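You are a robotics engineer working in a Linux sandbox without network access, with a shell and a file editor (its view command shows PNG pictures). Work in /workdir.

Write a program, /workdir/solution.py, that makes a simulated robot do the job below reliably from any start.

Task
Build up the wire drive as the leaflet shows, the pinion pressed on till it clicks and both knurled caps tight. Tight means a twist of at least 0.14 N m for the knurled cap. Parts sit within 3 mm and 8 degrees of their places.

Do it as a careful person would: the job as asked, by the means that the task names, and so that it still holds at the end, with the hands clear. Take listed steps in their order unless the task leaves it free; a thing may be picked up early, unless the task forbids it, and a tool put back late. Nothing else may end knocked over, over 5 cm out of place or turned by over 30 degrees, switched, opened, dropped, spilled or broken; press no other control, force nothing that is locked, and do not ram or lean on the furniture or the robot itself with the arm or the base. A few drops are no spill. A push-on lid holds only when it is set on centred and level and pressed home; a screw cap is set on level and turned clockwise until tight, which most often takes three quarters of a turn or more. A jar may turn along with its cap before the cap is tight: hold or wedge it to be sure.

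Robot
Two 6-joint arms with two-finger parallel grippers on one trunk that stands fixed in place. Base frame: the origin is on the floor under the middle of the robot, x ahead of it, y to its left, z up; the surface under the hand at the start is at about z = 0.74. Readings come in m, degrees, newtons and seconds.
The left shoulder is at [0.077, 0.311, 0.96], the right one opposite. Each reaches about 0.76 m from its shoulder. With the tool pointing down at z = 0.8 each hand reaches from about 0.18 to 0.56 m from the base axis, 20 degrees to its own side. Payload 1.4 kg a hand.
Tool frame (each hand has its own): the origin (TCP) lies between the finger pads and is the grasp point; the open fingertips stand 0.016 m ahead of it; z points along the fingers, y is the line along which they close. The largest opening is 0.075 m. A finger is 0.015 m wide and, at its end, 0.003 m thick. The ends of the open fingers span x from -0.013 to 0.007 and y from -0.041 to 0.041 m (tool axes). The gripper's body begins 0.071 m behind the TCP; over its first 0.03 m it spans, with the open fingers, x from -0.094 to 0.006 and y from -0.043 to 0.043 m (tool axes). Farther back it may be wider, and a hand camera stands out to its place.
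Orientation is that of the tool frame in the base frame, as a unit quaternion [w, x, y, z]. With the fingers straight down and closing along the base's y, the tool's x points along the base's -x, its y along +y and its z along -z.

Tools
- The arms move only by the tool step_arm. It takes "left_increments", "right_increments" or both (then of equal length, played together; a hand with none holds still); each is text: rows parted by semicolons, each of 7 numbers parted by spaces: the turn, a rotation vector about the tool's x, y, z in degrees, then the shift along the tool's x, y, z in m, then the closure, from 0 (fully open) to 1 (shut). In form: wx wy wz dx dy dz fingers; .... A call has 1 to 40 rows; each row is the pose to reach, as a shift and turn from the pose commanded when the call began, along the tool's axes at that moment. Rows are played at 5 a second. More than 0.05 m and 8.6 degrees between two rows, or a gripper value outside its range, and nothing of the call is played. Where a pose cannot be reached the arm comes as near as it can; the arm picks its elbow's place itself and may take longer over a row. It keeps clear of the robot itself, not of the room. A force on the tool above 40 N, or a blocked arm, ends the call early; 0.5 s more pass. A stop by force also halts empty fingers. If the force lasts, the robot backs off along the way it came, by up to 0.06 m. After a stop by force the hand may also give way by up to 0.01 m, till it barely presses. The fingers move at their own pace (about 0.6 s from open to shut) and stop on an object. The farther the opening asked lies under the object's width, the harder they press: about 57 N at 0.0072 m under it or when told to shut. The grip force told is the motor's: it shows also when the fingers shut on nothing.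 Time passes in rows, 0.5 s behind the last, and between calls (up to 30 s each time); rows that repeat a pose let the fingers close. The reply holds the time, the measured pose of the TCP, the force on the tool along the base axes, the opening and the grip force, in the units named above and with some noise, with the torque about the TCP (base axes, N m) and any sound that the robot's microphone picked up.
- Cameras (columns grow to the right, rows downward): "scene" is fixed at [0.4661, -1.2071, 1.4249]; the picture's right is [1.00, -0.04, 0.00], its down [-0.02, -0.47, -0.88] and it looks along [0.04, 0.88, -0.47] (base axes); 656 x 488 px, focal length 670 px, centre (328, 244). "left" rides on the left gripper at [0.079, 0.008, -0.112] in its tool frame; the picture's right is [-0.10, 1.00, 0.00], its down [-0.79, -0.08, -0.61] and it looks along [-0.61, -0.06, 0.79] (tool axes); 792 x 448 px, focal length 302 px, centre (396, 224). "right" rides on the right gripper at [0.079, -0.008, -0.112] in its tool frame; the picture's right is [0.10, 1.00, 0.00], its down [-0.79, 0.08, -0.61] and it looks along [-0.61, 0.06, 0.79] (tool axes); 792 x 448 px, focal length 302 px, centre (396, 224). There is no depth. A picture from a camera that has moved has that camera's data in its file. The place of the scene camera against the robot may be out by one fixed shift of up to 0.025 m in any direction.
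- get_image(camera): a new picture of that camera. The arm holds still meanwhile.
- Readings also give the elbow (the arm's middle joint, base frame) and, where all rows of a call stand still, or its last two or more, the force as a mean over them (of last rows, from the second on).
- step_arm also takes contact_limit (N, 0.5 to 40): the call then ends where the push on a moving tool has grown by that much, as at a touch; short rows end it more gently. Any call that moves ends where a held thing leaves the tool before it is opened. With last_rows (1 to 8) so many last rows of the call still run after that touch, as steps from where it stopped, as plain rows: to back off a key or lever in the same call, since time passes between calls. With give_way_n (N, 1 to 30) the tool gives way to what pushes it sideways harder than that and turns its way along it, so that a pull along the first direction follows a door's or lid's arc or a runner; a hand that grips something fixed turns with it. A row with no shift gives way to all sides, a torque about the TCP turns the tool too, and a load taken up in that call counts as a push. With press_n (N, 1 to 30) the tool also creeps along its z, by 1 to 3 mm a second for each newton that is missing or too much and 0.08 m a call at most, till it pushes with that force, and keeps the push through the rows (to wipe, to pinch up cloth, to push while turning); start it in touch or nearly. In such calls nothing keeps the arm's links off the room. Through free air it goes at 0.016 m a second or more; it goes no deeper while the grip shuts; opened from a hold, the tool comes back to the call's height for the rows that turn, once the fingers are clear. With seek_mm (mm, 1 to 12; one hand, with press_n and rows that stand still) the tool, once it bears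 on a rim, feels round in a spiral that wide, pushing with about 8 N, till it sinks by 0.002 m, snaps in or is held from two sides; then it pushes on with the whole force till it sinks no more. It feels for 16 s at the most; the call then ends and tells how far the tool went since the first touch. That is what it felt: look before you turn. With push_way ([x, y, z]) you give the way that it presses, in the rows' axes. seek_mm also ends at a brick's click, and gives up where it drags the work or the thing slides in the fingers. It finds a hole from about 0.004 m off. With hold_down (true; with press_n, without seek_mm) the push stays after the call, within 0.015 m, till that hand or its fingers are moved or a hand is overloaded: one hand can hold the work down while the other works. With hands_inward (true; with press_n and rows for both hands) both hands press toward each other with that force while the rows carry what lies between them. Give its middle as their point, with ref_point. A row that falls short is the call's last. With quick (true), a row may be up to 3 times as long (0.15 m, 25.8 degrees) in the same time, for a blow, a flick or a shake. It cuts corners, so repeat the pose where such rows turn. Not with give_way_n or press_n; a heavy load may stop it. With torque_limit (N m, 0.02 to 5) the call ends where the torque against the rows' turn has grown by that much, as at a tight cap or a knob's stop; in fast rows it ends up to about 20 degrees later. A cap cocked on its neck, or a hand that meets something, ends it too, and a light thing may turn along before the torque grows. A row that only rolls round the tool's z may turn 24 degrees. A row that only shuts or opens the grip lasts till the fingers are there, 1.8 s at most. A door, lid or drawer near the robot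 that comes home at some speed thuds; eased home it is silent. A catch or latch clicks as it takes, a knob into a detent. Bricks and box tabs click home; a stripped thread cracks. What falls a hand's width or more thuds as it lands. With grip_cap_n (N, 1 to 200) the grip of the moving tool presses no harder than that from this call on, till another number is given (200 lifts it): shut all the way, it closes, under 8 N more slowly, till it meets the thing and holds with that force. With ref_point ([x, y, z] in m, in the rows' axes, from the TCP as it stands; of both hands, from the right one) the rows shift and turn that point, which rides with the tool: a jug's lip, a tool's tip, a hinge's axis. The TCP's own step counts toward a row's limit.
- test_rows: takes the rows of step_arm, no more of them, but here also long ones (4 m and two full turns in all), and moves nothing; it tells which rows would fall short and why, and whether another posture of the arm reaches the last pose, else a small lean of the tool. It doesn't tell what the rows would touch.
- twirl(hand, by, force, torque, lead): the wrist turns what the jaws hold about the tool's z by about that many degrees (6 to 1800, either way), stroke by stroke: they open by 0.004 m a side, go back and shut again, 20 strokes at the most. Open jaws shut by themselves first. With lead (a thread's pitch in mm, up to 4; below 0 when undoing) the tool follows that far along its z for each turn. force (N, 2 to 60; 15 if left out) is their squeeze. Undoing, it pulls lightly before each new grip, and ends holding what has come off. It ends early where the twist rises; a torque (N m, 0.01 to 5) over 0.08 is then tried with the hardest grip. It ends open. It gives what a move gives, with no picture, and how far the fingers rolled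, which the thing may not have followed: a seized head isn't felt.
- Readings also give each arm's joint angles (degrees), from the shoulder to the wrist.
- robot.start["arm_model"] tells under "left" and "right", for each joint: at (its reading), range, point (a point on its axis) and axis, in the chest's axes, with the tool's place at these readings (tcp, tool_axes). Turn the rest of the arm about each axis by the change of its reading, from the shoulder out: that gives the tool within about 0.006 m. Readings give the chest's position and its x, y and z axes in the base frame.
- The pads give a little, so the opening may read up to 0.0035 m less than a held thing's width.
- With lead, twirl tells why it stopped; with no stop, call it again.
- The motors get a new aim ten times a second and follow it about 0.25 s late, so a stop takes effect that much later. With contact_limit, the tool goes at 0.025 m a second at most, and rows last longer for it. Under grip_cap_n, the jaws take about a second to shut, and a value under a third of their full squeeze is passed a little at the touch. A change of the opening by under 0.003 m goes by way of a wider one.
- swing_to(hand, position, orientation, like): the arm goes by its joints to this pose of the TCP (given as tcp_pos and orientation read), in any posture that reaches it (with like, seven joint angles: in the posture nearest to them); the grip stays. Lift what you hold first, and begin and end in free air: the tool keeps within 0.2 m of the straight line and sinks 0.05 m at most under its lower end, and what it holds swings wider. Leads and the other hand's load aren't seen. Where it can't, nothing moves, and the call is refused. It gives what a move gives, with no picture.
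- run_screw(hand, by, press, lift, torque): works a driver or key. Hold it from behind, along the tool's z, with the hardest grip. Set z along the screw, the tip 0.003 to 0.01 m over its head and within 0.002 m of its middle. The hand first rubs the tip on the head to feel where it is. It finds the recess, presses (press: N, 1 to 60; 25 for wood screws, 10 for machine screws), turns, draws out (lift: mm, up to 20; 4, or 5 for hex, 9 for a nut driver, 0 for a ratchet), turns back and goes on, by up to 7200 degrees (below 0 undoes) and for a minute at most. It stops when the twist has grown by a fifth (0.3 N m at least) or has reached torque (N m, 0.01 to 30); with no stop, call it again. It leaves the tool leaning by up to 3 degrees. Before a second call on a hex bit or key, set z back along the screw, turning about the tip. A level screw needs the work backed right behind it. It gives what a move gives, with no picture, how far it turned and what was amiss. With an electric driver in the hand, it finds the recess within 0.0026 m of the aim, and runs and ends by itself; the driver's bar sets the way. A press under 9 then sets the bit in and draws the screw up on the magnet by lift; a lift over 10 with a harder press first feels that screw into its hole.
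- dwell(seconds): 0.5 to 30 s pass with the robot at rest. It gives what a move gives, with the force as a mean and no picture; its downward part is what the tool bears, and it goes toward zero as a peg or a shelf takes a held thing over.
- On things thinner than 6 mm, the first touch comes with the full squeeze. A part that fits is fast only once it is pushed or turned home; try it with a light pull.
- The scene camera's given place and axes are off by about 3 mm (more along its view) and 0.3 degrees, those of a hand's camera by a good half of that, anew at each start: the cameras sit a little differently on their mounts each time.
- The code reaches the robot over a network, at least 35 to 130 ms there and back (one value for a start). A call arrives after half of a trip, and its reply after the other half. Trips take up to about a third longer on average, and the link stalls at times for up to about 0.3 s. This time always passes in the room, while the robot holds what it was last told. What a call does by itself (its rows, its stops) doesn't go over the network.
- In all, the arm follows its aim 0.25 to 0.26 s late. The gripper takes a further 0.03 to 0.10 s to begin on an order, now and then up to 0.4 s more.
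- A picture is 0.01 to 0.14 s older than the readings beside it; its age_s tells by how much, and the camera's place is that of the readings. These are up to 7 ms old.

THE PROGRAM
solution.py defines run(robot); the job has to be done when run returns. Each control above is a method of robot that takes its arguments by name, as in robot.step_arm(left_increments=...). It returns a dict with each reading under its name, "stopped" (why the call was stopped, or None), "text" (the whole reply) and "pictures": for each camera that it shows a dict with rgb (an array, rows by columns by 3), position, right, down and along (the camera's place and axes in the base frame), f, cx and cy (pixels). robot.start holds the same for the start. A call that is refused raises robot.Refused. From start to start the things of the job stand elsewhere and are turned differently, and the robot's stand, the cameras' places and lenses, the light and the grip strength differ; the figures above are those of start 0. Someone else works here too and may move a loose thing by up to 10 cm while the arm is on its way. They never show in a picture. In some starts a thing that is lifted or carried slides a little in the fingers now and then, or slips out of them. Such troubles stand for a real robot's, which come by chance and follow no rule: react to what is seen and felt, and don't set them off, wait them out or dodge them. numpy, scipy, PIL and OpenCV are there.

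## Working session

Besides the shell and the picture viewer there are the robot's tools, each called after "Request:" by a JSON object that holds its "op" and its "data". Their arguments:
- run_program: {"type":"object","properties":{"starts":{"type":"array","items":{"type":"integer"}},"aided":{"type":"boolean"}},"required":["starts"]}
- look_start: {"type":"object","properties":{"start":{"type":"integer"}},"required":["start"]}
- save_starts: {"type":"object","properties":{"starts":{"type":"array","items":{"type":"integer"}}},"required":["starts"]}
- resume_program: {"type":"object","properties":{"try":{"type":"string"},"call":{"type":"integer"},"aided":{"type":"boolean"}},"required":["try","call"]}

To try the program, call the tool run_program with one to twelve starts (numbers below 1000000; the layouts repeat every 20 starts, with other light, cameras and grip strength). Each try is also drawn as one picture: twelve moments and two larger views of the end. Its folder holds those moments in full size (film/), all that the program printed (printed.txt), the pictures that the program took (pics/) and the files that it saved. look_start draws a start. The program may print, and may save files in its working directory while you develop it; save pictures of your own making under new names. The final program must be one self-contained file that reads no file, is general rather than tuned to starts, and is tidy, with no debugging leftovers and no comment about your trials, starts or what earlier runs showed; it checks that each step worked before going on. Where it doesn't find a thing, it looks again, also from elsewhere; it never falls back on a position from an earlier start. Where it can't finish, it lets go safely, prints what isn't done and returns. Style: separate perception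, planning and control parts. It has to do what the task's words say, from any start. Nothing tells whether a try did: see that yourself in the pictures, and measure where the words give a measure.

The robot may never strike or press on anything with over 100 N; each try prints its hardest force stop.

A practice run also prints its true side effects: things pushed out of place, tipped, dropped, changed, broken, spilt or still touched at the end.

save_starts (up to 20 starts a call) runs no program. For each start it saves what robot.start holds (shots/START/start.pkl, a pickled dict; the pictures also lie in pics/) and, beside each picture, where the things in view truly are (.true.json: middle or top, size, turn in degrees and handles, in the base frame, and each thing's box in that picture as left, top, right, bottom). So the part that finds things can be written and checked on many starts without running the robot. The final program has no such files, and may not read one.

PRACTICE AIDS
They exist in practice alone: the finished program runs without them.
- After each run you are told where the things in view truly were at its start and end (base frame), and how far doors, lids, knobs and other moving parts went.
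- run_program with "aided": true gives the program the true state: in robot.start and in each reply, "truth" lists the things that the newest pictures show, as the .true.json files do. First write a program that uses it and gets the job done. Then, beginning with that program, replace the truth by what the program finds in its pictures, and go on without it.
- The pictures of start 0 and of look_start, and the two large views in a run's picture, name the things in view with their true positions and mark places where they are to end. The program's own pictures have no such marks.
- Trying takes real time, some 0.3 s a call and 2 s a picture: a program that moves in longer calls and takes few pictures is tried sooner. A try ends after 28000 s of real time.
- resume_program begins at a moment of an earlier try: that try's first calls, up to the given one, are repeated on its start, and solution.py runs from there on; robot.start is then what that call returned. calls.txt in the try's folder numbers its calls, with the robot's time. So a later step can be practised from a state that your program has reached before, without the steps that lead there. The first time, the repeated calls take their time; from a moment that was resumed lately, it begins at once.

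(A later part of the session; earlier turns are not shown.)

```bash
cd /workdir && cat src/c_models.py src/e_find.py devlog.py
```

```text
# ----------------------------------------------------------------------------
# Models of the housing, the hand and the parts. The housing's origin lies on
# its plate between the two studs, x to the back and y to the inlet; a part's
# origin lies under its bore or body, with the axes that it has when fitted.
# ----------------------------------------------------------------------------

PLATE_HEIGHT = 68 * MM
HOLDER_HEIGHT = 17.5 * MM
BENCH = -PLATE_HEIGHT
FULL_OPENING = 75 * MM
HOVER = 13 * MM
THREAD_LENGTH, THREAD_PITCH = 5 * MM, 1.25 * MM


def housing_shape():
    front, back, half, thickness, corner = -37.6, 72.7, 107.7, 10.0, 7
    outline = [(x, side * y) for side in (1, -1) for x, y in
               ((front, half - 4), (front + 4, half), (back - 4, half), (back, half - 4))]
    shape = Shape().solid([(x, y, z) for x, y in outline for z in (0, -thickness)])
    for start, end, outward in (((front, corner - half), (front, half - corner), (-1, 0)),
                                ((back, corner - half), (back, half - corner), (1, 0)),
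                                ((front + corner, -half), (back - corner, -half), (0, -1)),
                                ((front + corner, half), (back - corner, half), (0, 1))):
        shape.line((*start, -0.3), (*end, -0.3), (*outward, 1), Shape.OUTLINE, 0.3)
        shape.line((*start, -thickness), (*end, -thickness), (*outward, -1), Shape.OUTLINE, 0.3)
    shape.slot((15.4, 22.2), (-7.2, 7.2), 0).slot((15.5, 22.1), (84.8, 99.2), 0)
    shape.pin(-14, 0, 3.9, 0, 14.9, 2.8, foot=Shape.NOOK)
    for side in (1, -1):
        shape.pin(0, side * 32, 4.9, 0, 23.9, 2.8, foot=Shape.NOOK).pin(0, side * 32, 4, 23.9, 29.7, 2.8, foot=None)
        shape.pin(-10, side * 68, 8, 0, 15, foot=Shape.NOOK, head=None)
        shape.pin(-10, side * 68, 4, 15, 35.6, 2.8, foot=Shape.NOOK)
        shape.pin(52, side * 13, 3.9, 0, 30.6, 2.8, foot=Shape.NOOK)
        shape.mass((front, back), (side * 102, side * 108), (-68, -thickness))
        shape.mass((front, back), (side * 108, side * 128), (-68, -60))
    shape.rod((18.8, -57, 16.7), (18.8, -123.7, 16.7), 2.5, 0.3).mass((8, 30), (-102, -82), (0, 26))
    return shape.mass((-38, 45), (-28, 28), (-62, -thickness)).mass((45, 125), (-27, 27), (-68, -12)).done(20)


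def finger_shape(side):
    """One finger, its inner face at y = 0. A section: z, back and front x, inner y, thickness there."""
    sections = ((15.5, -6.6, 5.3, 0, 3, 3), (-12.4, -29.6, 6.3, 0.6, 5, 7.1),
                (-36, -51, 7, 2.2, 8, 16.2), (-57, -75, 7, 2.2, 22, 27))
    rings = [np.array([(back, side * inner, z), (front, side * inner, z),
                       (back, side * thin, z), (front, side * thick, z)])
             for z, back, front, inner, thin, thick in sections]
    shape = Shape()
    for low, high in zip(rings, rings[1:]):
        shape.solid(np.vstack([low, high]))
        if high[0, 2] > -40:
            shape.line(low[3], high[3], (1, side, 0.3), Shape.OUTLINE)
        if high[0, 2] > -20:
            shape.line(low[0], high[0], (-1, -side, 0.5), Shape.OUTLINE)
            shape.line(low[0], low[1], (0, -side, 1), Shape.OUTLINE).line(low[1], low[3], (1, 0, 1), Shape.OUTLINE)
    return shape.mass((-94, 7), (0, side * 27), (-57, -68)).done(3.5)


HOUSING = housing_shape()
FINGERS = {side: finger_shape(side) for side in (1, -1)}
PALM = Shape().mass((-94, 7), (-55, 55), (-100, -61)).done(7)
CAMERA = [(x, y, z) for x, z in ((96, -98), (61, -124), (76, -144), (111, -117)) for y in (-26, 26)]
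WRIST = Shape().pin(-44, 0, 36, -205, -100, head=None, foot=None, sides=False).solid(CAMERA).mass(
    (-10, 80), (-18, 18), (-140, -118)).done(8)
HOLDER = Shape().mass((-17, 17), (-31, 31), (-17.5, 0)).done(20)


def fingers_at(tool, opening):
    return [(shape, tool @ pose((0, side * opening / 2, 0))) for side, shape in FINGERS.items()]


def hand_cloud(opening):
    fingers = [apply(frame, shape.cloud) for shape, frame in fingers_at(np.eye(4), opening)]
    return np.vstack(fingers + [PALM.cloud, WRIST.cloud])


def finger_pair(opening):
    """The outlines of both fingers as one shape, in the tool's frame."""
    shape = Shape().mass((-94, 7), (-55, 55), (-100, -57))
    for side, finger in FINGERS.items():
        shape.rows += [rows + np.r_[0, side * opening / 2, np.zeros(10), 1, 0] for rows in finger.rows]
    return shape.done(50)


def pressure_arm_shape(side):
    def joined(middle):
        return abs(middle[1] - side * 26) < 0.5 or abs(middle[1]) < 6 or middle[0] < -16

    def on_seam(middle):
        return abs(middle[2] - 21) < 0.1

    x, y = -17.6, side * 19.4
    shape = Shape().pin(0, 0, 8.2, 0, 33, 0.3).ring((0, 0, 33), 4.5, Shape.PAINT)
    shape.pin(x, y, 6.7, 0, 9.2, head=None).pin(x, y, 15, 9.2, 20.7, 0.3)
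    shape.pin(x, y, 7.4, 20.7, 33, foot=Shape.NOOK, head=None).ring((x, y, 33), 3.7, Shape.PAINT)
    shape.prism([(a, side * b) for a, b in ((6.3, 5), (1.6, 26), (-19.3, 26), (-18.7, 12.6), (-6.5, 5.2))],
                22.2, 33, creases=True, bare=joined)
    shape.prism([(a, side * b) for a, b in ((1.6, 26), (-19.3, 26), (-12, 49.8), (-0.4, 49.8))],
                22.2, 33, creases=True, bare=lambda middle: abs(middle[1] - side * 26) < 0.5)
    shape.box((-12, -0.4), sorted((side * 45.7, side * 66.5)), (0, 21), creases=True, bare=on_seam)
    prong = ((66.5, 21), (66.5, 33), (61, 33), (59.1, 30.2), (59.1, 21))
    return shape.block([(a, side * b, z) for a in (-12, -0.4) for b, z in prong], creases=True, bare=on_seam).done()


def guide_shape(half):
    body = Shape().box((-6, 6), (-half, half), (0, 24.6), 1.0)
    for side in (1, -1):
        body.line((side * 5.2, 1 - half, 23.8), (side * 5.2, half - 1, 23.8), (side, 0, 1), Shape.NOOK, softness=3)
        body.line((-5, side * (half - 0.8), 23.8), (5, side * (half - 0.8), 23.8), (0, side, 1), Shape.NOOK, softness=3)
        body.ring((0, side * (half + 0.1), 14.5), 1.1, (0.4, 1.1), axis=np.array([0, side, 0]))
    return body.box((-3, 3), (-6.8, 6.8), (-6.9, 0), bare=lambda middle: middle[2] > -1).done()


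def toothed_shape(radius, height):
    disc = Shape().pin(0, 0, radius, 0, height, head=None, foot=None)
    return disc.ring((0, 0, height), radius - 0.1, Shape.OUTLINE, 1).ring((0, 0, 0), radius - 0.1, Shape.OUTLINE, 1, upward=-1)


class Hold:
    """A way to grip a part (mm): the point between the pads, the hand's yaws in the part's frame,
    the width gripped, and how much wider the jaws may open."""

    def __init__(self, middle, yaws, width, play=16, cost=0.0):
        self.middle, self.yaws, self.cost = np.array(middle) * MM, yaws, cost
        self.width, self.play = width * MM, play * MM


class Kind:
    """A kind of part. `spots` tells what shows at some points on and around it, `entry` how far
    over its seat it meets its pin or slot, `rest` how far over the bench it stands, and `swing`
    which way it turns on its pin to clear the feed roll."""

    def __init__(self, name, shape, spots, holds, entry, is_round=False, rest=0.0, swing=0):
        self.name, self.shape, self.holds, self.is_round, self.swing = name, shape, holds, is_round, swing
        self.spots = {stuff: np.array(points) * MM for stuff, points in spots.items()}
        self.entry, self.rest = entry * MM, rest
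        self.height = shape.corners[:, 2].max()
        self.yaws = [0] if is_round else range(-90, 90, 6) if rest else range(0, 360, 6)

    def spun_like(self, frame, other):
        """A round part's pose, turned about its own axis as the other pose is."""
        return frame @ level_pose((0, 0, 0), self.is_round * yaw_of(inverse(frame) @ other))


def circle(radius, z, count=8):
    return [(x, y, z) for x, y, _ in Shape.spokes(UP, count) * radius]


def pressure_arm(name, side):
    steel = [(0, 7, 33), (-6, 12, 33), (-4, 20, 33), (-12, 26, 33), (-4, 30, 33), (-10, 35, 33), (-6, 46, 33),
             (-6, 63, 33), (-27, 19, 21), (-24, 27, 21), (-24, 11, 21), (0, -6, 33)]
    around = [(15, 0), (0, -15), (-16, -8), (-40, 19), (-34, 36), (-20, 50), (-6, 74), (8, 56), (9, 35), (12, 18)]
    spots = {"steel": [(x, side * y, z) for x, y, z in steel], "bench": [(x, side * y, 0) for x, y in around]}
    holds = [Hold((-3.5, side * 21.6, 29.5), [0, 180], 59.7, 3.5, 6),
             Hold((-11, side * 19.4, 29.5), [side * -78, side * 102], 27.5),
             Hold((-8.5, side * 9.4, 29.5), [side * 45, side * -135], 41.8, 12, 5)]
    return Kind(name, pressure_arm_shape(side), spots, holds, 31, swing=-side)


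def guide(name, half, stuff):
    spots = {stuff: [(x, y, z) for x in (-3, 3) for y in (-7, 0, 7) for z in (8, 22)],
             "wood": [(x, y, 0) for x, y in ((-11, -11), (-11, 11), (11, -11), (11, 11), (0, -17), (0, 17))]}
    holds = [Hold((0, 0, 18), [0, 180], 2 * half), Hold((2.5, 0, 20.5), [0], 2 * half, cost=2),
             Hold((0, 0, 18), [90, -90], 12, cost=6)]
    return Kind(name, guide_shape(half), spots, holds, 7, rest=HOLDER_HEIGHT)


PINION = Kind("pinion", toothed_shape(14.65, 8.5).pin(0, 0, 9, 8.5, 19.7, foot=None, head=None)
              .ring((0, 0, 20.85), 8, Shape.PAINT).done(),
              {"steel": circle(4, 21, 4) + circle(11, 8.5), "bench": circle(21, 0)},
              [Hold((0, 0, 17.5), [0], 18)], 14, True)
GEAR = Kind("drive gear", toothed_shape(21.93, 8.9).pin(0, 0, 9.15, 8.9, 22, 1.2, foot=Shape.NOOK)
            .ring((0, 0, 22), 5.05, Shape.PAINT).done(), {"cream": circle(16, 9, 12), "bench": circle(28, 0)},
            [Hold((0, 0, 17.5), [0], 18)], 29.5, True)
ROLL = Kind("feed roll", Shape().pin(0, 0, 18.55, -0.3, 12, 1.5).ring((0, 0, 12), 12.8, Shape.PAINT)
            .ring((0, 0, 12), 15.9, Shape.PAINT).ring((0, 0, 11.4), 9.3, Shape.PAINT).done(),
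            {"orange": circle(14.5, 12, 12), "bench": circle(25, 0)}, [Hold((0, 0, 8.5), [0], 37, 14)], 13, True)
CAP = Kind("knurled cap", Shape().pin(0, 0, 13, -0.1, 15.7, 0.2, head=Shape.CREASE).done(),
           {"black": circle(9, 15, 6) + circle(9, 4, 6), "bench": circle(19, 0)}, [Hold((0, 0, 11), [0], 26)], 7, True)
BLUE_GUIDE, BRASS_GUIDE = guide("blue wire guide", 9.9, "blue"), guide("brass wire guide", 10.9, "brass")
INLET_ARM, OUTLET_ARM = pressure_arm("inlet pressure arm", 1), pressure_arm("outlet pressure arm", -1)
TENSIONER = Kind("tensioner", Shape().pin(0, 0, 8, 0, 21.3, 0.3).ring((0, 0, 21.3), 4.2, Shape.PAINT)
                 .rod((8, 0, 10.7), (64.2, 0, 10.7), 2.9, foot=None, head=None)
                 .rod((64.2, 0, 10.7), (96.4, 0, 10.7), 10.75, 2.5).done(),
                 {"red": [(x, y, 13) for x in (84, 92) for y in (-5, 5)],
                  "shiny": [(x, 0, 11) for x in (-4, 4, 16, 28, 40, 52)],
                  "bench": [(x, y, 0) for x, y in ((-15, 0), (20, -11), (20, 11), (45, -11), (45, 11), (105, 0))]},
                 [Hold((34, 0, 11), [0, 180], 6), Hold((0, 0, 14), range(-60, 61, 10), 16, cost=8)], 21)

# The leaflet's steps: a kind of part, and where its origin sits on the housing (mm).
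STEPS = [(PINION, (-14, 0, 0)), (GEAR, (0, 32, 0)), (GEAR, (0, -32, 0)), (ROLL, (0, 32, 9)), (ROLL, (0, -32, 9)),
         (BLUE_GUIDE, (18.8, 92, 0)), (BRASS_GUIDE, (18.8, 0, 0)), (CAP, (0, 32, 22.6)), (CAP, (0, -32, 22.6)),
         (INLET_ARM, (52, 13, 0)), (OUTLET_ARM, (52, -13, 0)), (TENSIONER, (-10, 68, 15)), (TENSIONER, (-10, -68, 15))]


# ----------------------------------------------------------------------------
# Perception: finding the housing, and finding parts on the bench by their colours
# ----------------------------------------------------------------------------

SEARCH_MIDDLE = (0.52, -0.04, 0.74 + PLATE_HEIGHT)
WORK_AREA = np.array([(-0.30, -0.56), (0.32, 0.60)])

# Each stuff's brightness, red over green and green over blue, as logarithms
# against those of the bench, and how much they vary.
STUFFS = {
    "bench": ((-0.1, 0.0, 0.0), (0.35, 0.045, 0.045)),
    "steel": ((0.28, 0.15, 0.14), (0.28, 0.05, 0.045)),
    "cream": ((0.44, 0.20, 0.25), (0.22, 0.05, 0.05)),
    "black": ((-0.65, 0.17, 0.16), (0.28, 0.07, 0.07)),
    "orange": ((0.14, 0.60, 0.48), (0.28, 0.17, 0.2)),
    "red": ((0.0, 1.0, 0.19), (0.4, 0.3, 0.09)),
    "brass": ((-0.05, 0.38, 0.85), (0.4, 0.1, 0.17)),
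    "wood": ((0.0, 0.41, 0.44), (0.28, 0.055, 0.07)),
    "blue": ((0.0, -0.27, -0.38), (0.35, 0.12, 0.11)),
}
GROUNDS = ("bench", "wood")


def grid(area, step, height):
    xs, ys = (np.arange(low, high, step) for low, high in np.transpose(area))
    return np.c_[np.stack(np.meshgrid(xs, ys), axis=-1).reshape(-1, 2), np.full(len(xs) * len(ys), height)]


def find_housing(view):
    priors = [level_pose((x, y, 0)) for x in (-0.08, 0, 0.08) for y in (-0.08, 0, 0.08)]
    return search_shape(view, HOUSING, priors, spread((25, 25, 10), (3, 3, 7)), 8)


class Palette:
    """How likely each pixel of a view shows each stuff."""

    def __init__(self, view):
        self.view = view
        logs = np.log(view.image + 8) @ np.float32([[1 / 3, 1, 0], [1 / 3, -1, 1], [1 / 3, 0, -1]])
        ground = grid(WORK_AREA, 0.01, BENCH)
        columns, rows = view.project(ground[view.shows(ground)]).astype(int).T
        samples = logs[rows, columns] if len(rows) > 30 else logs.reshape(-1, 3)
        blueness = -samples[:, 1] - samples[:, 2]
        logs -= np.median(samples[blueness > np.percentile(blueness, 80) - 0.12], axis=0)
        benchlike = np.exp(-0.5 * np.sum((logs / np.float32((0.45, 0.04, 0.04))) ** 2, axis=2))
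        light, cover = (cv2.blur(cv2.blur(layer, (45, 45)), (45, 45)) for layer in (logs[..., 0] * benchlike, benchlike))
        logs[..., 0] -= light / (cover + 0.05)
        likes = {stuff: np.exp(-0.5 * np.sum(((logs - np.float32(mean)) / np.float32(deviation)) ** 2, axis=2))
                 for stuff, (mean, deviation) in STUFFS.items()}
        total = sum(likes.values()) + 0.004
        self.shares = {stuff: like / total for stuff, like in likes.items()}
        self.shares["shiny"] = np.maximum(self.shares["steel"], 0.6 * (1 - self.shares["bench"] - self.shares["red"]))

    def share(self, stuff, points):
        pixels = np.round(self.view.project(points)).astype(int)
        inside = np.all((pixels >= 0) & (pixels < self.shares[stuff].shape[::-1]), axis=-1)
        return self.shares[stuff][pixels[..., 1] * inside, pixels[..., 0] * inside] * inside

    def likeness(self, kind, origins, rotation):
        """How well the colours bear out a part of this kind at each origin, from 0 to 1."""
        score = np.ones(len(origins))
        for stuff, spots in kind.spots.items():
            hopeful = score > 0.3
            points = origins[hopeful, None] + spots @ rotation.T
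            share = self.share(stuff, points)
            if stuff in GROUNDS:
                share = 0.17 + 0.83 * np.maximum(share, self.share(stuff, points + UP * kind.height))
            score[hopeful] *= 0.1 + 0.9 * share.mean(1)
        return score

    def guesses(self, kind, area, count):
        """The likeliest places within an area, each as a list of upright poses that differ in yaw."""
        stuff, spots = next(iter(kind.spots.items()))
        anchors = grid(area, 2.5 * MM, BENCH + kind.rest + spots[0, 2])
        anchors = anchors[self.share(stuff, anchors) > 0.4]
        anchors = anchors[self.view.shows(anchors) & (np.linalg.norm(anchors - self.view.camera[:3, 3], axis=1) < 0.52)]
        trials = []
        for yaw in kind.yaws:
            origins = anchors - turn_z(yaw) @ spots[0]
            middles = origins + turn_z(yaw) @ kind.shape.middle
            trials.append(np.c_[self.likeness(kind, origins, turn_z(yaw)), np.full(len(origins), yaw), origins, middles])
        trials, places = np.vstack(trials), []
        trials = trials[trials[:, 0] > 0.3]
        trials = trials[np.argsort(-trials[:, 0])]
        while len(places) < count and len(trials):
            near = np.linalg.norm(trials[:, 5:] - trials[0, 5:], axis=1) < 20 * MM
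            rivals, trials, poses = trials[near], trials[~near], []
            while len(poses) < 5 and len(rivals):
                poses.append(level_pose(rivals[0, 2:5], rivals[0, 1]))
                rivals = rivals[(np.abs(wrap(rivals[:, 1] - rivals[0, 1])) > 10) & (rivals[:, 0] > 0.8 * rivals[0, 0])]
            places.append(poses)
        return places


class Part:
    """A part, with how well the best picture bore it out and from how far that was taken."""

    def __init__(self, kind, frame, score=1.0, distance=0.0):
        self.kind, self.frame, self.score, self.distance = kind, frame, score, distance

    @property
    def middle(self):
        return apply(self.frame, self.kind.shape.middle)

    @property
    def rise(self):
        """How far to lift it before it is carried off."""
        return HOVER + self.kind.entry * (self.middle[2] > BENCH + 22 * MM)

    def is_like(self, other):
        length, angle = distance_between(self.kind.spun_like(self.frame, other.frame), other.frame)
        return self.kind is other.kind and length < 12 * MM and angle < 20

    def meets(self, other):
        return self.kind.shape.meets(self.frame, other.kind.shape, other.frame)


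def sight_part(palette, kind, guesses):
    """The part that a picture may show near one of these poses; its score joins its colours' and its edges'."""
    view, guess = palette.view, guesses[0]
    if kind.rest:
        view = view.behind(HOLDER, guess)
    fit = search_shape(view, kind.shape, guesses, resting_doubt(guess, 3), 2)
    score = fit.score * palette.likeness(kind, fit.frame[None, :3, 3], fit.frame[:3, :3])[0]
    return Part(kind, slid_to(guess, fit.frame), score, distance_between(view.camera, guess)[0])


import pickle,os,time,copy
_n=[0];_t0=time.process_time();_now=[0];_calls=[0]
np.set_printoptions(precision=1,suppress=True,linewidth=200)
def log(*a):
    with open('log.txt','a') as f: print(*a,file=f)
def clock(): return 'call %d t=%.0f cpu=%.0f'%(_calls[0],_now[0],time.process_time()-_t0)
def mm(v): return np.round(np.asarray(v)*1e3,1)
def mmd(a,b):
    if a is None:return ''
    s=np.r_[b[:3,3]-a[:3,3],turn_vector(b@inverse(a))];return '[%.1f %.1f %.1f|%.1f %.1f %.1f]'%(*s[:3]*1e3,*np.degrees(s[3:]))
def extra(h):
    t=' ## '.join(l for l in h.text.split('\n') if "joints allow" not in l and not l.startswith(('time_s','left_','right_','chest','truth','stops so far')))
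    return t.replace('the force on the tool changed by as much as was asked','LIMIT').replace('; the commanded pose now lies on the row\'s line, as far along as the tool got','')[:300]
_rig=[None];_ri=Rig.__init__
def _init(s,r): _rig[0]=s;_ri(s,r)
Rig.__init__=_init
def keep(hand,picture,scene):
    _n[0]+=1;log('  pic',_n[0],clock())
    st=dict(calibration=hand.calibration,loose=[(p.kind.name,p.frame,p.score) for p in scene.loose],fitted=[(p.kind.name,p.frame) for p in scene.fitted],holders={k.name:f for k,f in scene.holders.items()})
    pic={**picture,'rgb':cv2.imencode('.png',np.asarray(picture['rgb']))[1]}
    pickle.dump(dict(picture=pic,side=hand.side,tool=hand.tool,mount=hand.mount,gap=hand.gap,angles=hand.angles,held=hand.held,load=hand.load and hand.load.kind.name,truth=_truth[0],call=_calls[0],
      hands={s:{k:getattr(h,k) for k in ('command','is_anchored','mount','stated_mount','opening','fingers_found')} for s,h in _rig[0].hands.items()},correction=hand.correction,opening=hand.opening,hold=hand.load and hand.load.kind.holds.index(hand.hold),cal={k:v for k,v in hand.calibration.__dict__.items() if k!='chains'},
      **{k:v for k,v in st.items() if k!='calibration'}),open('k%03d.pkl'%_n[0],'wb'))
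class Spy:
    def __init__(s,r):
        s.r=r;s.start=r.start;s.Refused=r.Refused;_truth[0]=r.start.get('truth');pickle.dump(dict(r.start),open('start.pkl','wb'))
    def __getattr__(s,n):
        def call(**k):
            out=getattr(s.r,n)(**k);_calls[0]+=1;_now[0]=out.get('time_s',_now[0])
            if out.get('truth') is not None and n=='get_image': _truth[0]=out['truth']
            return out
        return call
_truth=[None];_run=run
def run(robot):
    try: return _run(Spy(robot))
    except BaseException:
        import traceback;log(traceback.format_exc());print(traceback.format_exc()[-400:])
    finally: log('END',clock())
def truly(kind,frame):
    """true offset of the nearest part of this kind from the frame"""
    best=''
    key={'drive gear':'gear','inlet pressure arm':'inlet','outlet pressure arm':'outlet'}.get(kind.name,kind.name);d0=1
    half={PINION:10.3,GEAR:11,ROLL:6,CAP:8.3,BLUE_GUIDE:8.7,BRASS_GUIDE:8.7,INLET_ARM:16.3,OUTLET_ARM:16.3,TENSIONER:11}[kind]*MM
    for t in _truth[0] or ():
        if key in t['name']:
            yaw=0 if kind.is_round else wrap(t['yaw']+90)
            off={INLET_ARM:(0.0122,-0.0292,0),OUTLET_ARM:(0.0122,0.0292,0),TENSIONER:(-0.0445,0,0)}.get(kind,(0,0,0))
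            p=np.array(t['centre'])+turn_z(yaw)@off-(0.52,-0.05,0.808+half)-frame[:3,3]
            if np.linalg.norm(p[:2])<d0: d0=np.linalg.norm(p[:2]);best='TRUE %s yaw %.0f tilt %s'%(mm(p),wrap(t['yaw']+90),t.get('tilt'))
    return best
```

Request:
{"op": "run_program", "data": {"starts": [4,5,19,10], "aided": true}}

```text
start 4: the program ran to its end; ended at 1081 s after 502 calls; force stops 0; side effects: none; picture: runs/033_start4/film.png
truly, at the start (base frame, m): brass wire guide middle [0.49, -0.235, 0.766], turned -90.0 degrees; blue wire guide middle [0.49, -0.295, 0.766], turned -90.0 degrees; drive gear middle [0.494, 0.217, 0.751], turned -115.0 degrees; feed roll middle [0.563, 0.148, 0.746], turned -97.0 degrees; inlet pressure arm middle [0.627, -0.138, 0.756], turned -92.0 degrees; tensioner middle [0.458, -0.414, 0.751], turned -177.0 degrees; drive gear middle [0.439, 0.284, 0.751], turned -82.0 degrees; feed roll middle [0.666, 0.159, 0.746], turned -78.0 degrees; outlet pressure arm middle [0.576, -0.292, 0.756], turned -74.0 degrees; tensioner middle [0.612, -0.421, 0.751], turned -179.0 degrees; motor pinion middle [0.417, 0.144, 0.75], turned -121.0 degrees; knurled cap middle [0.5, 0.28, 0.748], turned -105.0 degrees; knurled cap middle [0.572, 0.287, 0.748], turned -112.0 degrees
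truly, at the end (base frame, m): brass wire guide middle [0.539, -0.05, 0.817], turned -90.0 degrees; blue wire guide middle [0.539, 0.042, 0.817], turned -91.0 degrees; drive gear middle [0.52, -0.018, 0.819], turned -145.0 degrees; feed roll middle [0.52, -0.018, 0.823], turned -138.0 degrees; inlet pressure arm middle [0.56, -0.008, 0.824], turned -90.0 degrees; tensioner middle [0.555, 0.018, 0.834], turned -90.0 degrees; drive gear middle [0.52, -0.082, 0.819], turned -123.0 degrees; feed roll middle [0.52, -0.083, 0.823], turned -98.0 degrees; outlet pressure arm middle [0.56, -0.092, 0.824], turned -90.0 degrees; tensioner middle [0.555, -0.118, 0.834], turned -90.0 degrees; motor pinion middle [0.506, -0.05, 0.819], turned -141.0 degrees; knurled cap middle [0.52, -0.082, 0.839], turned -144.0 degrees; knurled cap middle [0.52, -0.018, 0.839], turned -152.0 degrees

start 5: the program ran to its end; ended at 1192 s after 566 calls; force stops 0; side effects: none; picture: runs/033_start5/film.png
truly, at the start (base frame, m): brass wire guide middle [0.49, -0.235, 0.766], turned -90.0 degrees; blue wire guide middle [0.49, -0.295, 0.766], turned -90.0 degrees; drive gear middle [0.38, 0.168, 0.751], turned -104.0 degrees; feed roll middle [0.457, 0.003, 0.746], turned -59.0 degrees; inlet pressure arm middle [0.571, -0.249, 0.756], turned -83.0 degrees; tensioner middle [0.439, -0.38, 0.751], turned 175.0 degrees; drive gear middle [0.507, 0.289, 0.751], turned -106.0 degrees; feed roll middle [0.642, 0.228, 0.746], turned -54.0 degrees; outlet pressure arm middle [0.602, -0.399, 0.756], turned -86.0 degrees; tensioner middle [0.512, -0.408, 0.751], turned 161.0 degrees; motor pinion middle [0.611, 0.026, 0.75], turned -116.0 degrees; knurled cap middle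 [0.535, 0.201, 0.748], turned -65.0 degrees; knurled cap middle [0.707, 0.298, 0.748], turned -121.0 degrees
truly, at the end (base frame, m): brass wire guide middle [0.539, -0.05, 0.817], turned -90.0 degrees; blue wire guide middle [0.539, 0.042, 0.817], turned -89.0 degrees; drive gear middle [0.52, -0.082, 0.819], turned -139.0 degrees; feed roll middle [0.52, -0.083, 0.823], turned -81.0 degrees; inlet pressure arm middle [0.559, -0.008, 0.824], turned -88.0 degrees; tensioner middle [0.555, 0.018, 0.834], turned -90.0 degrees; drive gear middle [0.52, -0.018, 0.819], turned -135.0 degrees; feed roll middle [0.52, -0.018, 0.823], turned -113.0 degrees; outlet pressure arm middle [0.56, -0.092, 0.824], turned -90.0 degrees; tensioner middle [0.555, -0.118, 0.834], turned -90.0 degrees; motor pinion middle [0.506, -0.05, 0.819], turned -75.0 degrees; knurled cap middle [0.52, -0.018, 0.839], turned -85.0 degrees; knurled cap middle [0.52, -0.082, 0.839], turned -163.0 degrees

start 19: the program ran to its end; ended at 1005 s after 460 calls; force stops 0; side effects: none; picture: runs/033_start19/film.png
truly, at the start (base frame, m): brass wire guide middle [0.49, -0.235, 0.766], turned -90.0 degrees; blue wire guide middle [0.49, -0.295, 0.766], turned -90.0 degrees; drive gear middle [0.459, 0.13, 0.751], turned -69.0 degrees; feed roll middle [0.461, 0.02, 0.746], turned -119.0 degrees; inlet pressure arm middle [0.61, -0.256, 0.756], turned -77.0 degrees; tensioner middle [0.419, -0.341, 0.751], turned -179.0 degrees; drive gear middle [0.366, 0.184, 0.751], turned -121.0 degrees; feed roll middle [0.615, 0.192, 0.746], turned -88.0 degrees; outlet pressure arm middle [0.679, -0.388, 0.756], turned -82.0 degrees; tensioner middle [0.498, -0.385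, 0.751], turned 179.0 degrees; motor pinion middle [0.615, 0.018, 0.75], turned -85.0 degrees; knurled cap middle [0.448, 0.198, 0.748], turned -80.0 degrees; knurled cap middle [0.547, 0.388, 0.748], turned -73.0 degrees
truly, at the end (base frame, m): brass wire guide middle [0.539, -0.05, 0.817], turned -90.0 degrees; blue wire guide middle [0.539, 0.042, 0.817], turned -89.0 degrees; drive gear middle [0.52, -0.018, 0.819], turned -89.0 degrees; feed roll middle [0.519, -0.082, 0.823], turned -159.0 degrees; inlet pressure arm middle [0.56, -0.008, 0.824], turned -90.0 degrees; tensioner middle [0.555, -0.118, 0.834], turned -90.0 degrees; drive gear middle [0.52, -0.082, 0.819], turned -151.0 degrees; feed roll middle [0.519, -0.018, 0.823], turned -138.0 degrees; outlet pressure arm middle [0.56, -0.092, 0.824], turned -90.0 degrees; tensioner middle [0.555, 0.018, 0.834], turned -90.0 degrees; motor pinion middle [0.506, -0.05, 0.819], turned -54.0 degrees; knurled cap middle [0.52, -0.082, 0.839], turned -100.0 degrees; knurled cap middle [0.52, -0.018, 0.839], turned -123.0 degrees

start 10: the program ran to its end; ended at 992 s after 443 calls; force stops 0; side effects: none; picture: runs/033_start10/film.png
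truly, at the start (base frame, m): brass wire guide middle [0.49, -0.235, 0.766], turned -90.0 degrees; blue wire guide middle [0.49, -0.295, 0.766], turned -90.0 degrees; drive gear middle [0.434, 0.092, 0.751], turned -93.0 degrees; feed roll middle [0.618, 0.082, 0.746], turned -66.0 degrees; inlet pressure arm middle [0.695, -0.234, 0.756], turned -116.0 degrees; tensioner middle [0.412, -0.398, 0.751], turned 151.0 degrees; drive gear middle [0.434, 0.323, 0.751], turned -76.0 degrees; feed roll middle [0.64, 0.202, 0.746], turned -93.0 degrees; outlet pressure arm middle [0.669, -0.4, 0.756], turned -76.0 degrees; tensioner middle [0.503, -0.388, 0.751], turned -171.0 degrees; motor pinion middle [0.574, 0.18, 0.75], turned -102.0 degrees; knurled cap middle [0.507, 0.278, 0.748], turned -117.0 degrees; knurled cap middle [0.495, 0.374, 0.748], turned -73.0 degrees
truly, at the end (base frame, m): brass wire guide middle [0.539, -0.05, 0.817], turned -90.0 degrees; blue wire guide middle [0.539, 0.042, 0.817], turned -90.0 degrees; drive gear middle [0.52, -0.018, 0.819], turned -109.0 degrees; feed roll middle [0.52, -0.082, 0.823], turned -63.0 degrees; inlet pressure arm middle [0.559, -0.009, 0.824], turned -88.0 degrees; tensioner middle [0.555, -0.119, 0.834], turned -91.0 degrees; drive gear middle [0.52, -0.082, 0.819], turned -117.0 degrees; feed roll middle [0.52, -0.018, 0.823], turned -143.0 degrees; outlet pressure arm middle [0.56, -0.092, 0.824], turned -90.0 degrees; tensioner middle [0.555, 0.018, 0.834], turned -90.0 degrees; motor pinion middle [0.506, -0.05, 0.819], turned -133.0 degrees; knurled cap middle [0.52, -0.082, 0.839], turned -157.0 degrees; knurled cap middle [0.52, -0.018, 0.839], turned -123.0 degrees
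```

```bash
cd /workdir; for s in 4 5 19 10; do echo "== $s"; cat runs/033_start$s/printed.txt | head -5; grep -E "^(TROUBLE|HOOK|END|STROKE)|gone|SLID" runs/033_start$s/log.txt | cut -c1-200; done
```

```text
== 4
  gone knurled cap [ 105.3 -124.2  -68. ] 0.07
  gone knurled cap [137.9 166.2 -68. ] 0.00
STROKE left 96 call 218 t=442 cpu=176
STROKE right 132 call 330 t=679 cpu=194
HOOK inlet pressure arm right [ 117.5 -116.7  -68. ] [-14.5 -58.2   0. ] call 390 t=856 cpu=209
  held 159 0.37 [0.0 0.2 -0.1|0.2 0.1 0.2] 0.60 [2.9 -1.5 -0.2|-0.1 -0.1 1.2] SLID TRUE [0.2 2.8 0.8] yaw -88 tilt 1
END call 502 t=1081 cpu=268
== 5
HOOK pinion left [ 90.3  75.8 -68. ] [ 6.3 59.7  0. ] call 31 t=98 cpu=90
TROUBLE the grip does not suit the part as it lies call 39 t=151 cpu=98
TROUBLE the fingers missed the part call 45 t=171 cpu=105
  gone drive gear [-141.   217.7  -68. ] 0.01
TROUBLE the part is no longer where it was call 77 t=222 cpu=123
STROKE right 114 call 232 t=492 cpu=208
TROUBLE the fingers missed the part call 314 t=710 cpu=218
TROUBLE the part does not go onto its seat call 382 t=800 cpu=245
  held 59 0.36 [0.1 0.4 0.4|0.0 -0.5 -0.0] 0.83 [1.9 0.2 1.3|0.0 -0.2 -0.1] SLID TRUE [ 1.7 -0.6  1.6] yaw -31 tilt 0
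  held 53 0.74 [-0.3 0.2 -1.3|0.6 0.8 0.0] 0.84  0.87 [0.0 -0.3 -1.7|0.7 2.0 0.7] SLID TRUE [ 0.8 -0.5 -0.1] yaw -73 tilt 2
STROKE right 144 call 409 t=843 cpu=257
END call 566 t=1192 cpu=309
== 19
HOOK pinion left [ 94.4  67.9 -68. ] [-2.1 60.   0. ] call 31 t=94 cpu=83
STROKE right 126 call 242 t=481 cpu=196
STROKE right 150 call 323 t=695 cpu=213
END call 460 t=1005 cpu=257
== 10
  gone knurled cap [ 50.3 200.3 -68. ] 0.02
TROUBLE the grip does not suit the part as it lies call 119 t=274 cpu=123
STROKE right 126 call 204 t=429 cpu=175
STROKE right 150 call 287 t=648 cpu=192
  held 217 0.45 [0.6 0.7 0.8|0.2 -0.5 -0.1] 0.76 [1.5 1.0 0.2|-0.0 0.1 -6.4] SLID TRUE [ 0.8 -3.1  3.2] yaw -32 tilt 0
END call 443 t=992 cpu=242
```

View /workdir/runs/033_start5/film.png

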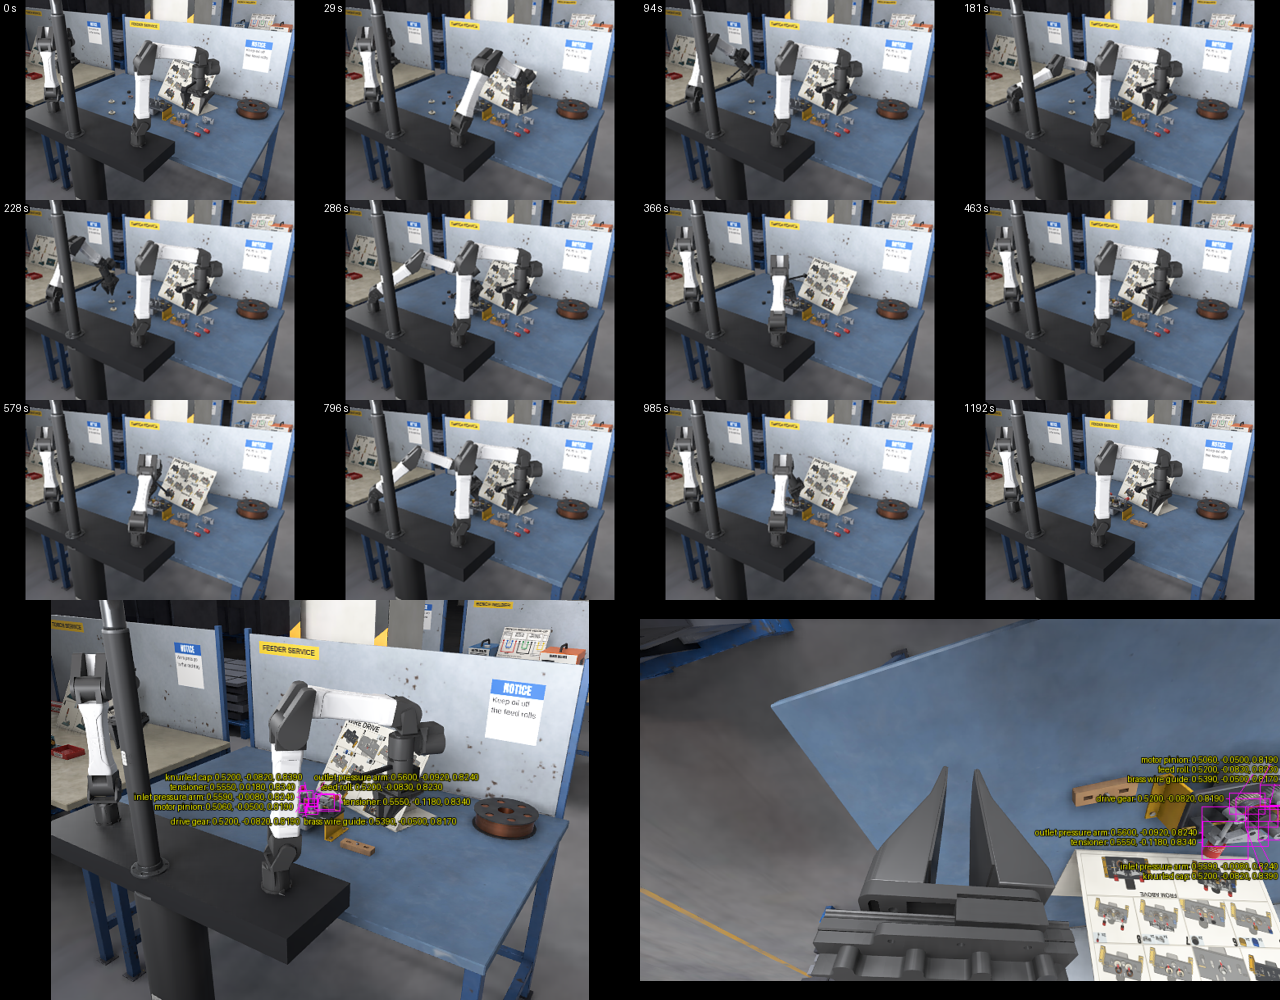

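```bash
cd /workdir && awk '/^HOOK/{f=1} /^STEP drive gear/{f=0} f' runs/033_start5/log.txt | cut -c1-230 | head -80
```

```text
HOOK pinion left [ 90.3  75.8 -68. ] [ 6.3 59.7  0. ] call 31 t=98 cpu=90
    l rows 18  miss [0.1 0.2 0.9] F [-1.2  0.2  1.8] T [1. 1. 2.] gap 0.0 
  housing 0.72 224 [3.8 1.4 -1.2|0.1 -0.0 0.5]
  pic 15 call 33 t=133 cpu=91
    l rows 8  miss [-1.   1.3  1.8] F [-5.   1.   0.9] T [-1.  1. -4.] gap 0.0 
  housing 0.79 233 [-1.0 -2.5 0.4|-0.1 0.4 -0.1]
  pic 16 call 35 t=136 cpu=91
    l rows 33 {'contact_limit': 20} miss [-0.3 -2.2  6.8] F [-4.2 -0.5  2.9] T [-6. -3. -2.] gap 0.0 
    l rows 8  miss [ 0.3  0.2 -2.8] F [-2.5 -0.2  1. ] T [ 4. -4. -1.] gap 0.0 
STEP pinion left hold 0 0 30 yaws -50 -40 from [ 95.5 124.6 -68. ] to [-14.   0.   0.] cost 8 call 37 t=146 cpu=92
    l rows 17  miss [-1.1 -0.5  2.3] F [0.2 1.3 0.6] T [-4.  1.  0.] gap 30.2 
  housing 0.80 437 [-0.8 0.2 -0.2|0.0 0.4 -0.1]
  pic 17 call 39 t=151 cpu=94
  locate 0.68 78 [0.3 -0.5 -0.3|0.0 0.1 0.0] TRUE [1.1 0.3 0. ] yaw -24 tilt 0
TROUBLE the grip does not suit the part as it lies call 39 t=151 cpu=98
STEP pinion left hold 0 0 44 yaws -70 -40 from [ 89.9 115.7 -68. ] to [-14.   0.   0.] cost 26 call 39 t=151 cpu=99
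    l rows 8  miss [-1.7  0.6 -3.1] F [-0.5 -0.5 -1.5] T [4. 3. 3.] gap 23.0 
  housing 0.78 269 [0.6 -0.6 0.6|-0.1 0.2 0.1]
  pic 18 call 41 t=160 cpu=100
  locate 0.77 85 [-0.0 0.0 -0.1|-0.0 0.0 0.0] TRUE [-0.8 -0.8 -0.2] yaw -24 tilt 0
    l rows 3  miss [-0.1  2.1  1.2] F [0.2 1.1 0.6] T [ 3.  2. -5.] gap 23.0 
  housing 0.80 249 [-1.1 0.3 -0.4|-0.0 0.4 -0.4]
  pic 19 call 43 t=166 cpu=105
  locate 0.76 78 [-2.2 -1.8 -0.5|-0.0 -0.0 -0.0] TRUE [1.3 1.  0.2] yaw -24 tilt 0
    l rows 7 {'contact_limit': 15} miss [-0.3  5.6  5.7] F [ 1.   1.1 -0.8] T [-4.  2. -5.] gap 23.0 stopped in row 7 (left hand): LIMIT
  at grip [0.7 3.9 4.2|0.5 -0.0 0.2]
    l rows 7  miss [ 0.4  1.  -1.4] F [ 0.1 -1.1 -0.7] T [ 1. -2.  4.] gap 23.0 
TROUBLE the fingers missed the part call 45 t=171 cpu=105
STEP pinion left hold 0 0 44 yaws -80 -40 from [ 89.7 115.  -68. ] to [-14.   0.   0.] cost 27 call 45 t=171 cpu=106
    l swing 1  miss [-0.   0.3 -1.3] F [-0.3  0.3  0.2] T [ 2. -1.  1.] gap 23.0 
    l rows 6  miss [ 1.9 -0.3  1.2] F [-3.3  0.   0.6] T [ 2. -1.  3.] gap 23.0 
  housing 0.82 274 [0.3 -0.8 -0.5|-0.1 0.2 0.2]
  pic 20 call 48 t=175 cpu=107
  locate 0.80 87 [-0.0 0.1 -0.9|-0.0 0.1 -0.0] TRUE [-0.8 -0.4  0.6] yaw -24 tilt 0
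    l rows 3  miss [ 0.6 -0.2  2.9] F [-0.7  0.4  1.6] T [2. 2. 2.] gap 23.0 
  housing 0.81 206 [-0.4 -0.2 0.0|-0.0 0.4 -0.3]
  pic 21 call 50 t=181 cpu=111
  locate 0.77 84 [-1.2 -1.5 -0.4|0.0 0.0 -0.0] TRUE [0.5 1.1 0.1] yaw -24 tilt 0
    l rows 7 {'contact_limit': 15} miss [-0.7  0.7  2.2] F [0.4 0.8 1.6] T [-8.  7. -5.] gap 23.0 
  at grip [-0.1 0.6 -1.1|-0.1 -0.0 -0.2]
    l rows 1 {'grip_cap_n': 200} miss [-0.   0.2  1.8] F [ 3.3 -0.1  2.8] T [1. 4. 0.] gap 16.7 
  housing 0.91 40 [2.5 -1.1 -0.2|0.1 0.2 0.2]
  pic 22 call 53 t=185 cpu=112
  held 57 0.66 [-0.1 -0.2 -0.5|0.1 0.1 0.0] 0.72  TRUE [ 1.2 -0.1  0.5] yaw -25 tilt 0
    l rows 4 {'contact_limit': 25} miss [-0.1  0.1 -3.9] F [ 3.4 -0.3 -1.5] T [ 2.  0. -4.] gap 16.7 
    l rows 14  miss [-2.7  0.9  0.3] F [ 0.3 -0.2  1.8] T [-2.  1. -2.] gap 16.7 
  housing 0.82 531 [-0.0 1.0 0.9|-0.4 0.4 0.2]
  pic 23 call 56 t=191 cpu=114
  held 57 0.83 [0.2 -0.3 -0.2|-0.0 0.0 0.0] 0.86  0.86  TRUE [ 0.7 -1.1 -0.3] yaw 14 tilt 0
    l rows 4  miss [-2.8  0.8 -1.2] F [-0.1 -0.2  0.3] T [ 2.  3. -5.] gap 16.7 
  housing 0.83 524 [0.3 0.3 0.9|-0.4 0.1 0.3]
  pic 24 call 58 t=194 cpu=115
  held 57 0.80 [0.2 -0.3 -0.0|-0.2 -0.0 0.0] 0.82  0.83  TRUE [ 0.7 -0.2 -0.5] yaw 15 tilt 1
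  aligned [-3.7 1.2 18.2|0.5 0.6 -0.3]
    l rows 1  miss [-2.  -0.3 -1. ] F [-2.5  2.  -0.6] T [-1.  0. -6.] gap 16.7 
  aligned [0.6 -0.8 17.0|0.3 0.4 -0.5]
    l rows 1  miss [-2.2  0.3 -2.7] F [ 2.  -1.6 -1.2] T [3. 1. 1.] gap 16.7 
  aligned [-0.9 0.8 15.4|0.6 0.7 -0.5]
    l rows 1  miss [-2.2  1.3 -3.5] F [-0.6 -0.2 -2.8] T [ 1. -1.  0.] gap 16.7 
    l rows 4 {'contact_limit': 14} miss [-2.1  0.7 -0.2] F [0.  0.2 0.7] T [ 3.  1. -2.] gap 16.7 
  housing 0.83 508 [-0.5 -0.1 0.5|-0.3 0.2 0.1]
  pic 25 call 63 t=200 cpu=116
  held 57 0.86 [-0.0 -0.2 -0.0|-0.1 0.1 0.1] 0.87  0.87  TRUE [ 0.8 -0.3 -0.5] yaw 15 tilt 1
  entered [-0.8 0.3 12.2|0.3 0.6 -0.2]
    l rows 3  miss [-0.8 -0.1 -3.4] F [ 0.8 -0.7 -0.8] T [-3.  1. -3.] gap 16.7 
    l rows 4  miss [-1.9  1.3 -1.7] F [ 1.3 -0.2 -0.5] T [ 5.  5. -3.] gap 16.7 
  housing 0.83 515 [-1.1 -1.6 1.4|-0.3 0.1 -0.0]
  pic 26 call 66 t=204 cpu=117
  held 57 0.73 [0.0 -0.1 -0.0|-0.0 0.1 0.0] 0.74  0.74  TRUE [ 0.7 -0.1 -0. ] yaw 15 tilt 0
  aligned [-2.7 3.1 16.7|0.4 0.5 0.1]
    l rows 1  miss [-1.5  0.7 -0.3] F [-1.1  1.4 -0.3] T [ 0. -2. -3.] gap 16.7 
  aligned [1.1 -0.5 18.4|0.1 0.1 -0.1]
    l rows 1  miss [-0.8  0.5  0.1] F [ 0.3 -1.  -0.1] T [ 2.  2. -3.] gap 16.7 
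  aligned [0.3 0.1 17.6|0.2 0.2 -0.1]
    l rows 5 {'contact_limit': 14} miss [-0.8  0.3  0.2] F [0.7 0.2 1. ] T [ 5.  3. -2.] gap 16.7 
  housing 0.81 508 [-1.3 -1.5 0.3|-0.2 0.2 -0.1]
  pic 27 call 70 t=208 cpu=119
  held 57 0.84 [0.1 -0.0 -0.0|-0.1 -0.0 0.0] 0.84  0.84  TRUE [ 0.8 -0.3 -0.2] yaw 15 tilt 0
  entered [-0.8 0.3 10.9|0.1 0.0 0.1]
    l rows 6 {'contact_limit': 30} miss [0.2 0.4 2.3] F [-0.3  0.3  3.1] T [ 4.  6. -1.] gap 16.7 
```

```bash
cd /workdir && grep -n "TROUBLE\|STEP" runs/033_start5/log.txt | cut -c1-200
```

```text
83:STEP pinion left hold 0 0 30 yaws -50 -40 from [ 95.5 124.6 -68. ] to [-14.   0.   0.] cost 8 call 37 t=146 cpu=92
88:TROUBLE the grip does not suit the part as it lies call 39 t=151 cpu=98
89:STEP pinion left hold 0 0 44 yaws -70 -40 from [ 89.9 115.7 -68. ] to [-14.   0.   0.] cost 26 call 39 t=151 cpu=99
101:TROUBLE the fingers missed the part call 45 t=171 cpu=105
102:STEP pinion left hold 0 0 44 yaws -80 -40 from [ 89.7 115.  -68. ] to [-14.   0.   0.] cost 27 call 45 t=171 cpu=106
158:STEP drive gear left hold 0 0 25 yaws -20 -30 from [-141.   217.7  -68. ] to [ 0. 32.  0.] cost 5 call 75 t=216 cpu=121
164:TROUBLE the part is no longer where it was call 77 t=222 cpu=123
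165:STEP drive gear left hold 0 0 25 yaws 0 -30 from [-11.5 340.2 -68. ] to [ 0. 32.  0.] cost 5 call 77 t=222 cpu=125
207:STEP drive gear left hold 0 0 35 yaws -10 -40 from [-93.5 246.  -68. ] to [  0. -32.   0.] cost 7 call 98 t=256 cpu=133
247:STEP feed roll left hold 0 0 25 yaws 0 -60 from [118.8 279.9 -68. ] to [ 0. 32.  9.] cost 6 call 118 t=290 cpu=145
308:STEP feed roll right hold 0 0 -10 yaws 150 130 from [-64.8  52.1 -68. ] to [  0. -32.   9.] cost 8 call 149 t=336 cpu=157
352:STEP blue wire guide right hold 0 0 35 yaws 0 0 from [ -30.5 -245.2  -50.5] to [18.8 92.   0. ] cost 9 call 172 t=381 cpu=170
392:STEP brass wire guide right hold 1 0 25 yaws 0 0 from [ -30.  -186.4  -50.5] to [18.8  0.   0. ] cost 11 call 192 t=420 cpu=184
432:STEP knurled cap left hold 0 0 25 yaws -10 -30 from [ 15.2 252.7 -68. ] to [ 0.  32.  22.6] cost 5 call 212 t=455 cpu=197
574:STEP knurled cap left hold 0 0 40 yaws 0 -40 from [185.1 346.3 -68. ] to [  0.  -32.   22.6] cost 11 call 305 t=688 cpu=214
590:TROUBLE the fingers missed the part call 314 t=710 cpu=218
591:STEP knurled cap left hold 0 0 40 yaws 0 -40 from [185.  346.5 -68. ] to [  0.  -32.   22.6] cost 11 call 314 t=710 cpu=219
732:TROUBLE the part does not go onto its seat call 382 t=800 cpu=245
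742:STEP knurled cap left hold 0 0 40 yaws 0 -40 from [184.1 348.7 -68. ] to [  0.  -32.   22.6] cost 11 call 389 t=813 cpu=246
859:STEP inlet pressure arm right hold 0 0 35 yaws 8 0 from [  66.2 -226.6  -68. ] to [52. 13.  0.] cost 15 call 467 t=1024 cpu=262
903:STEP outlet pressure arm right hold 0 0 30 yaws 3 0 from [  91.3 -318.5  -68. ] to [ 52. -13.   0.] cost 14 call 490 t=1064 cpu=275
963:STEP tensioner right hold 0 0 35 yaws -95 0 from [ -77.4 -286.2  -68. ] to [-10.  68.  15.] cost 12 call 521 t=1111 cpu=289
1006:STEP tensioner right hold 0 0 25 yaws -110 0 from [   6.3 -316.9  -68. ] to [-10. -68.  15.] cost 9 call 543 t=1149 cpu=299
```

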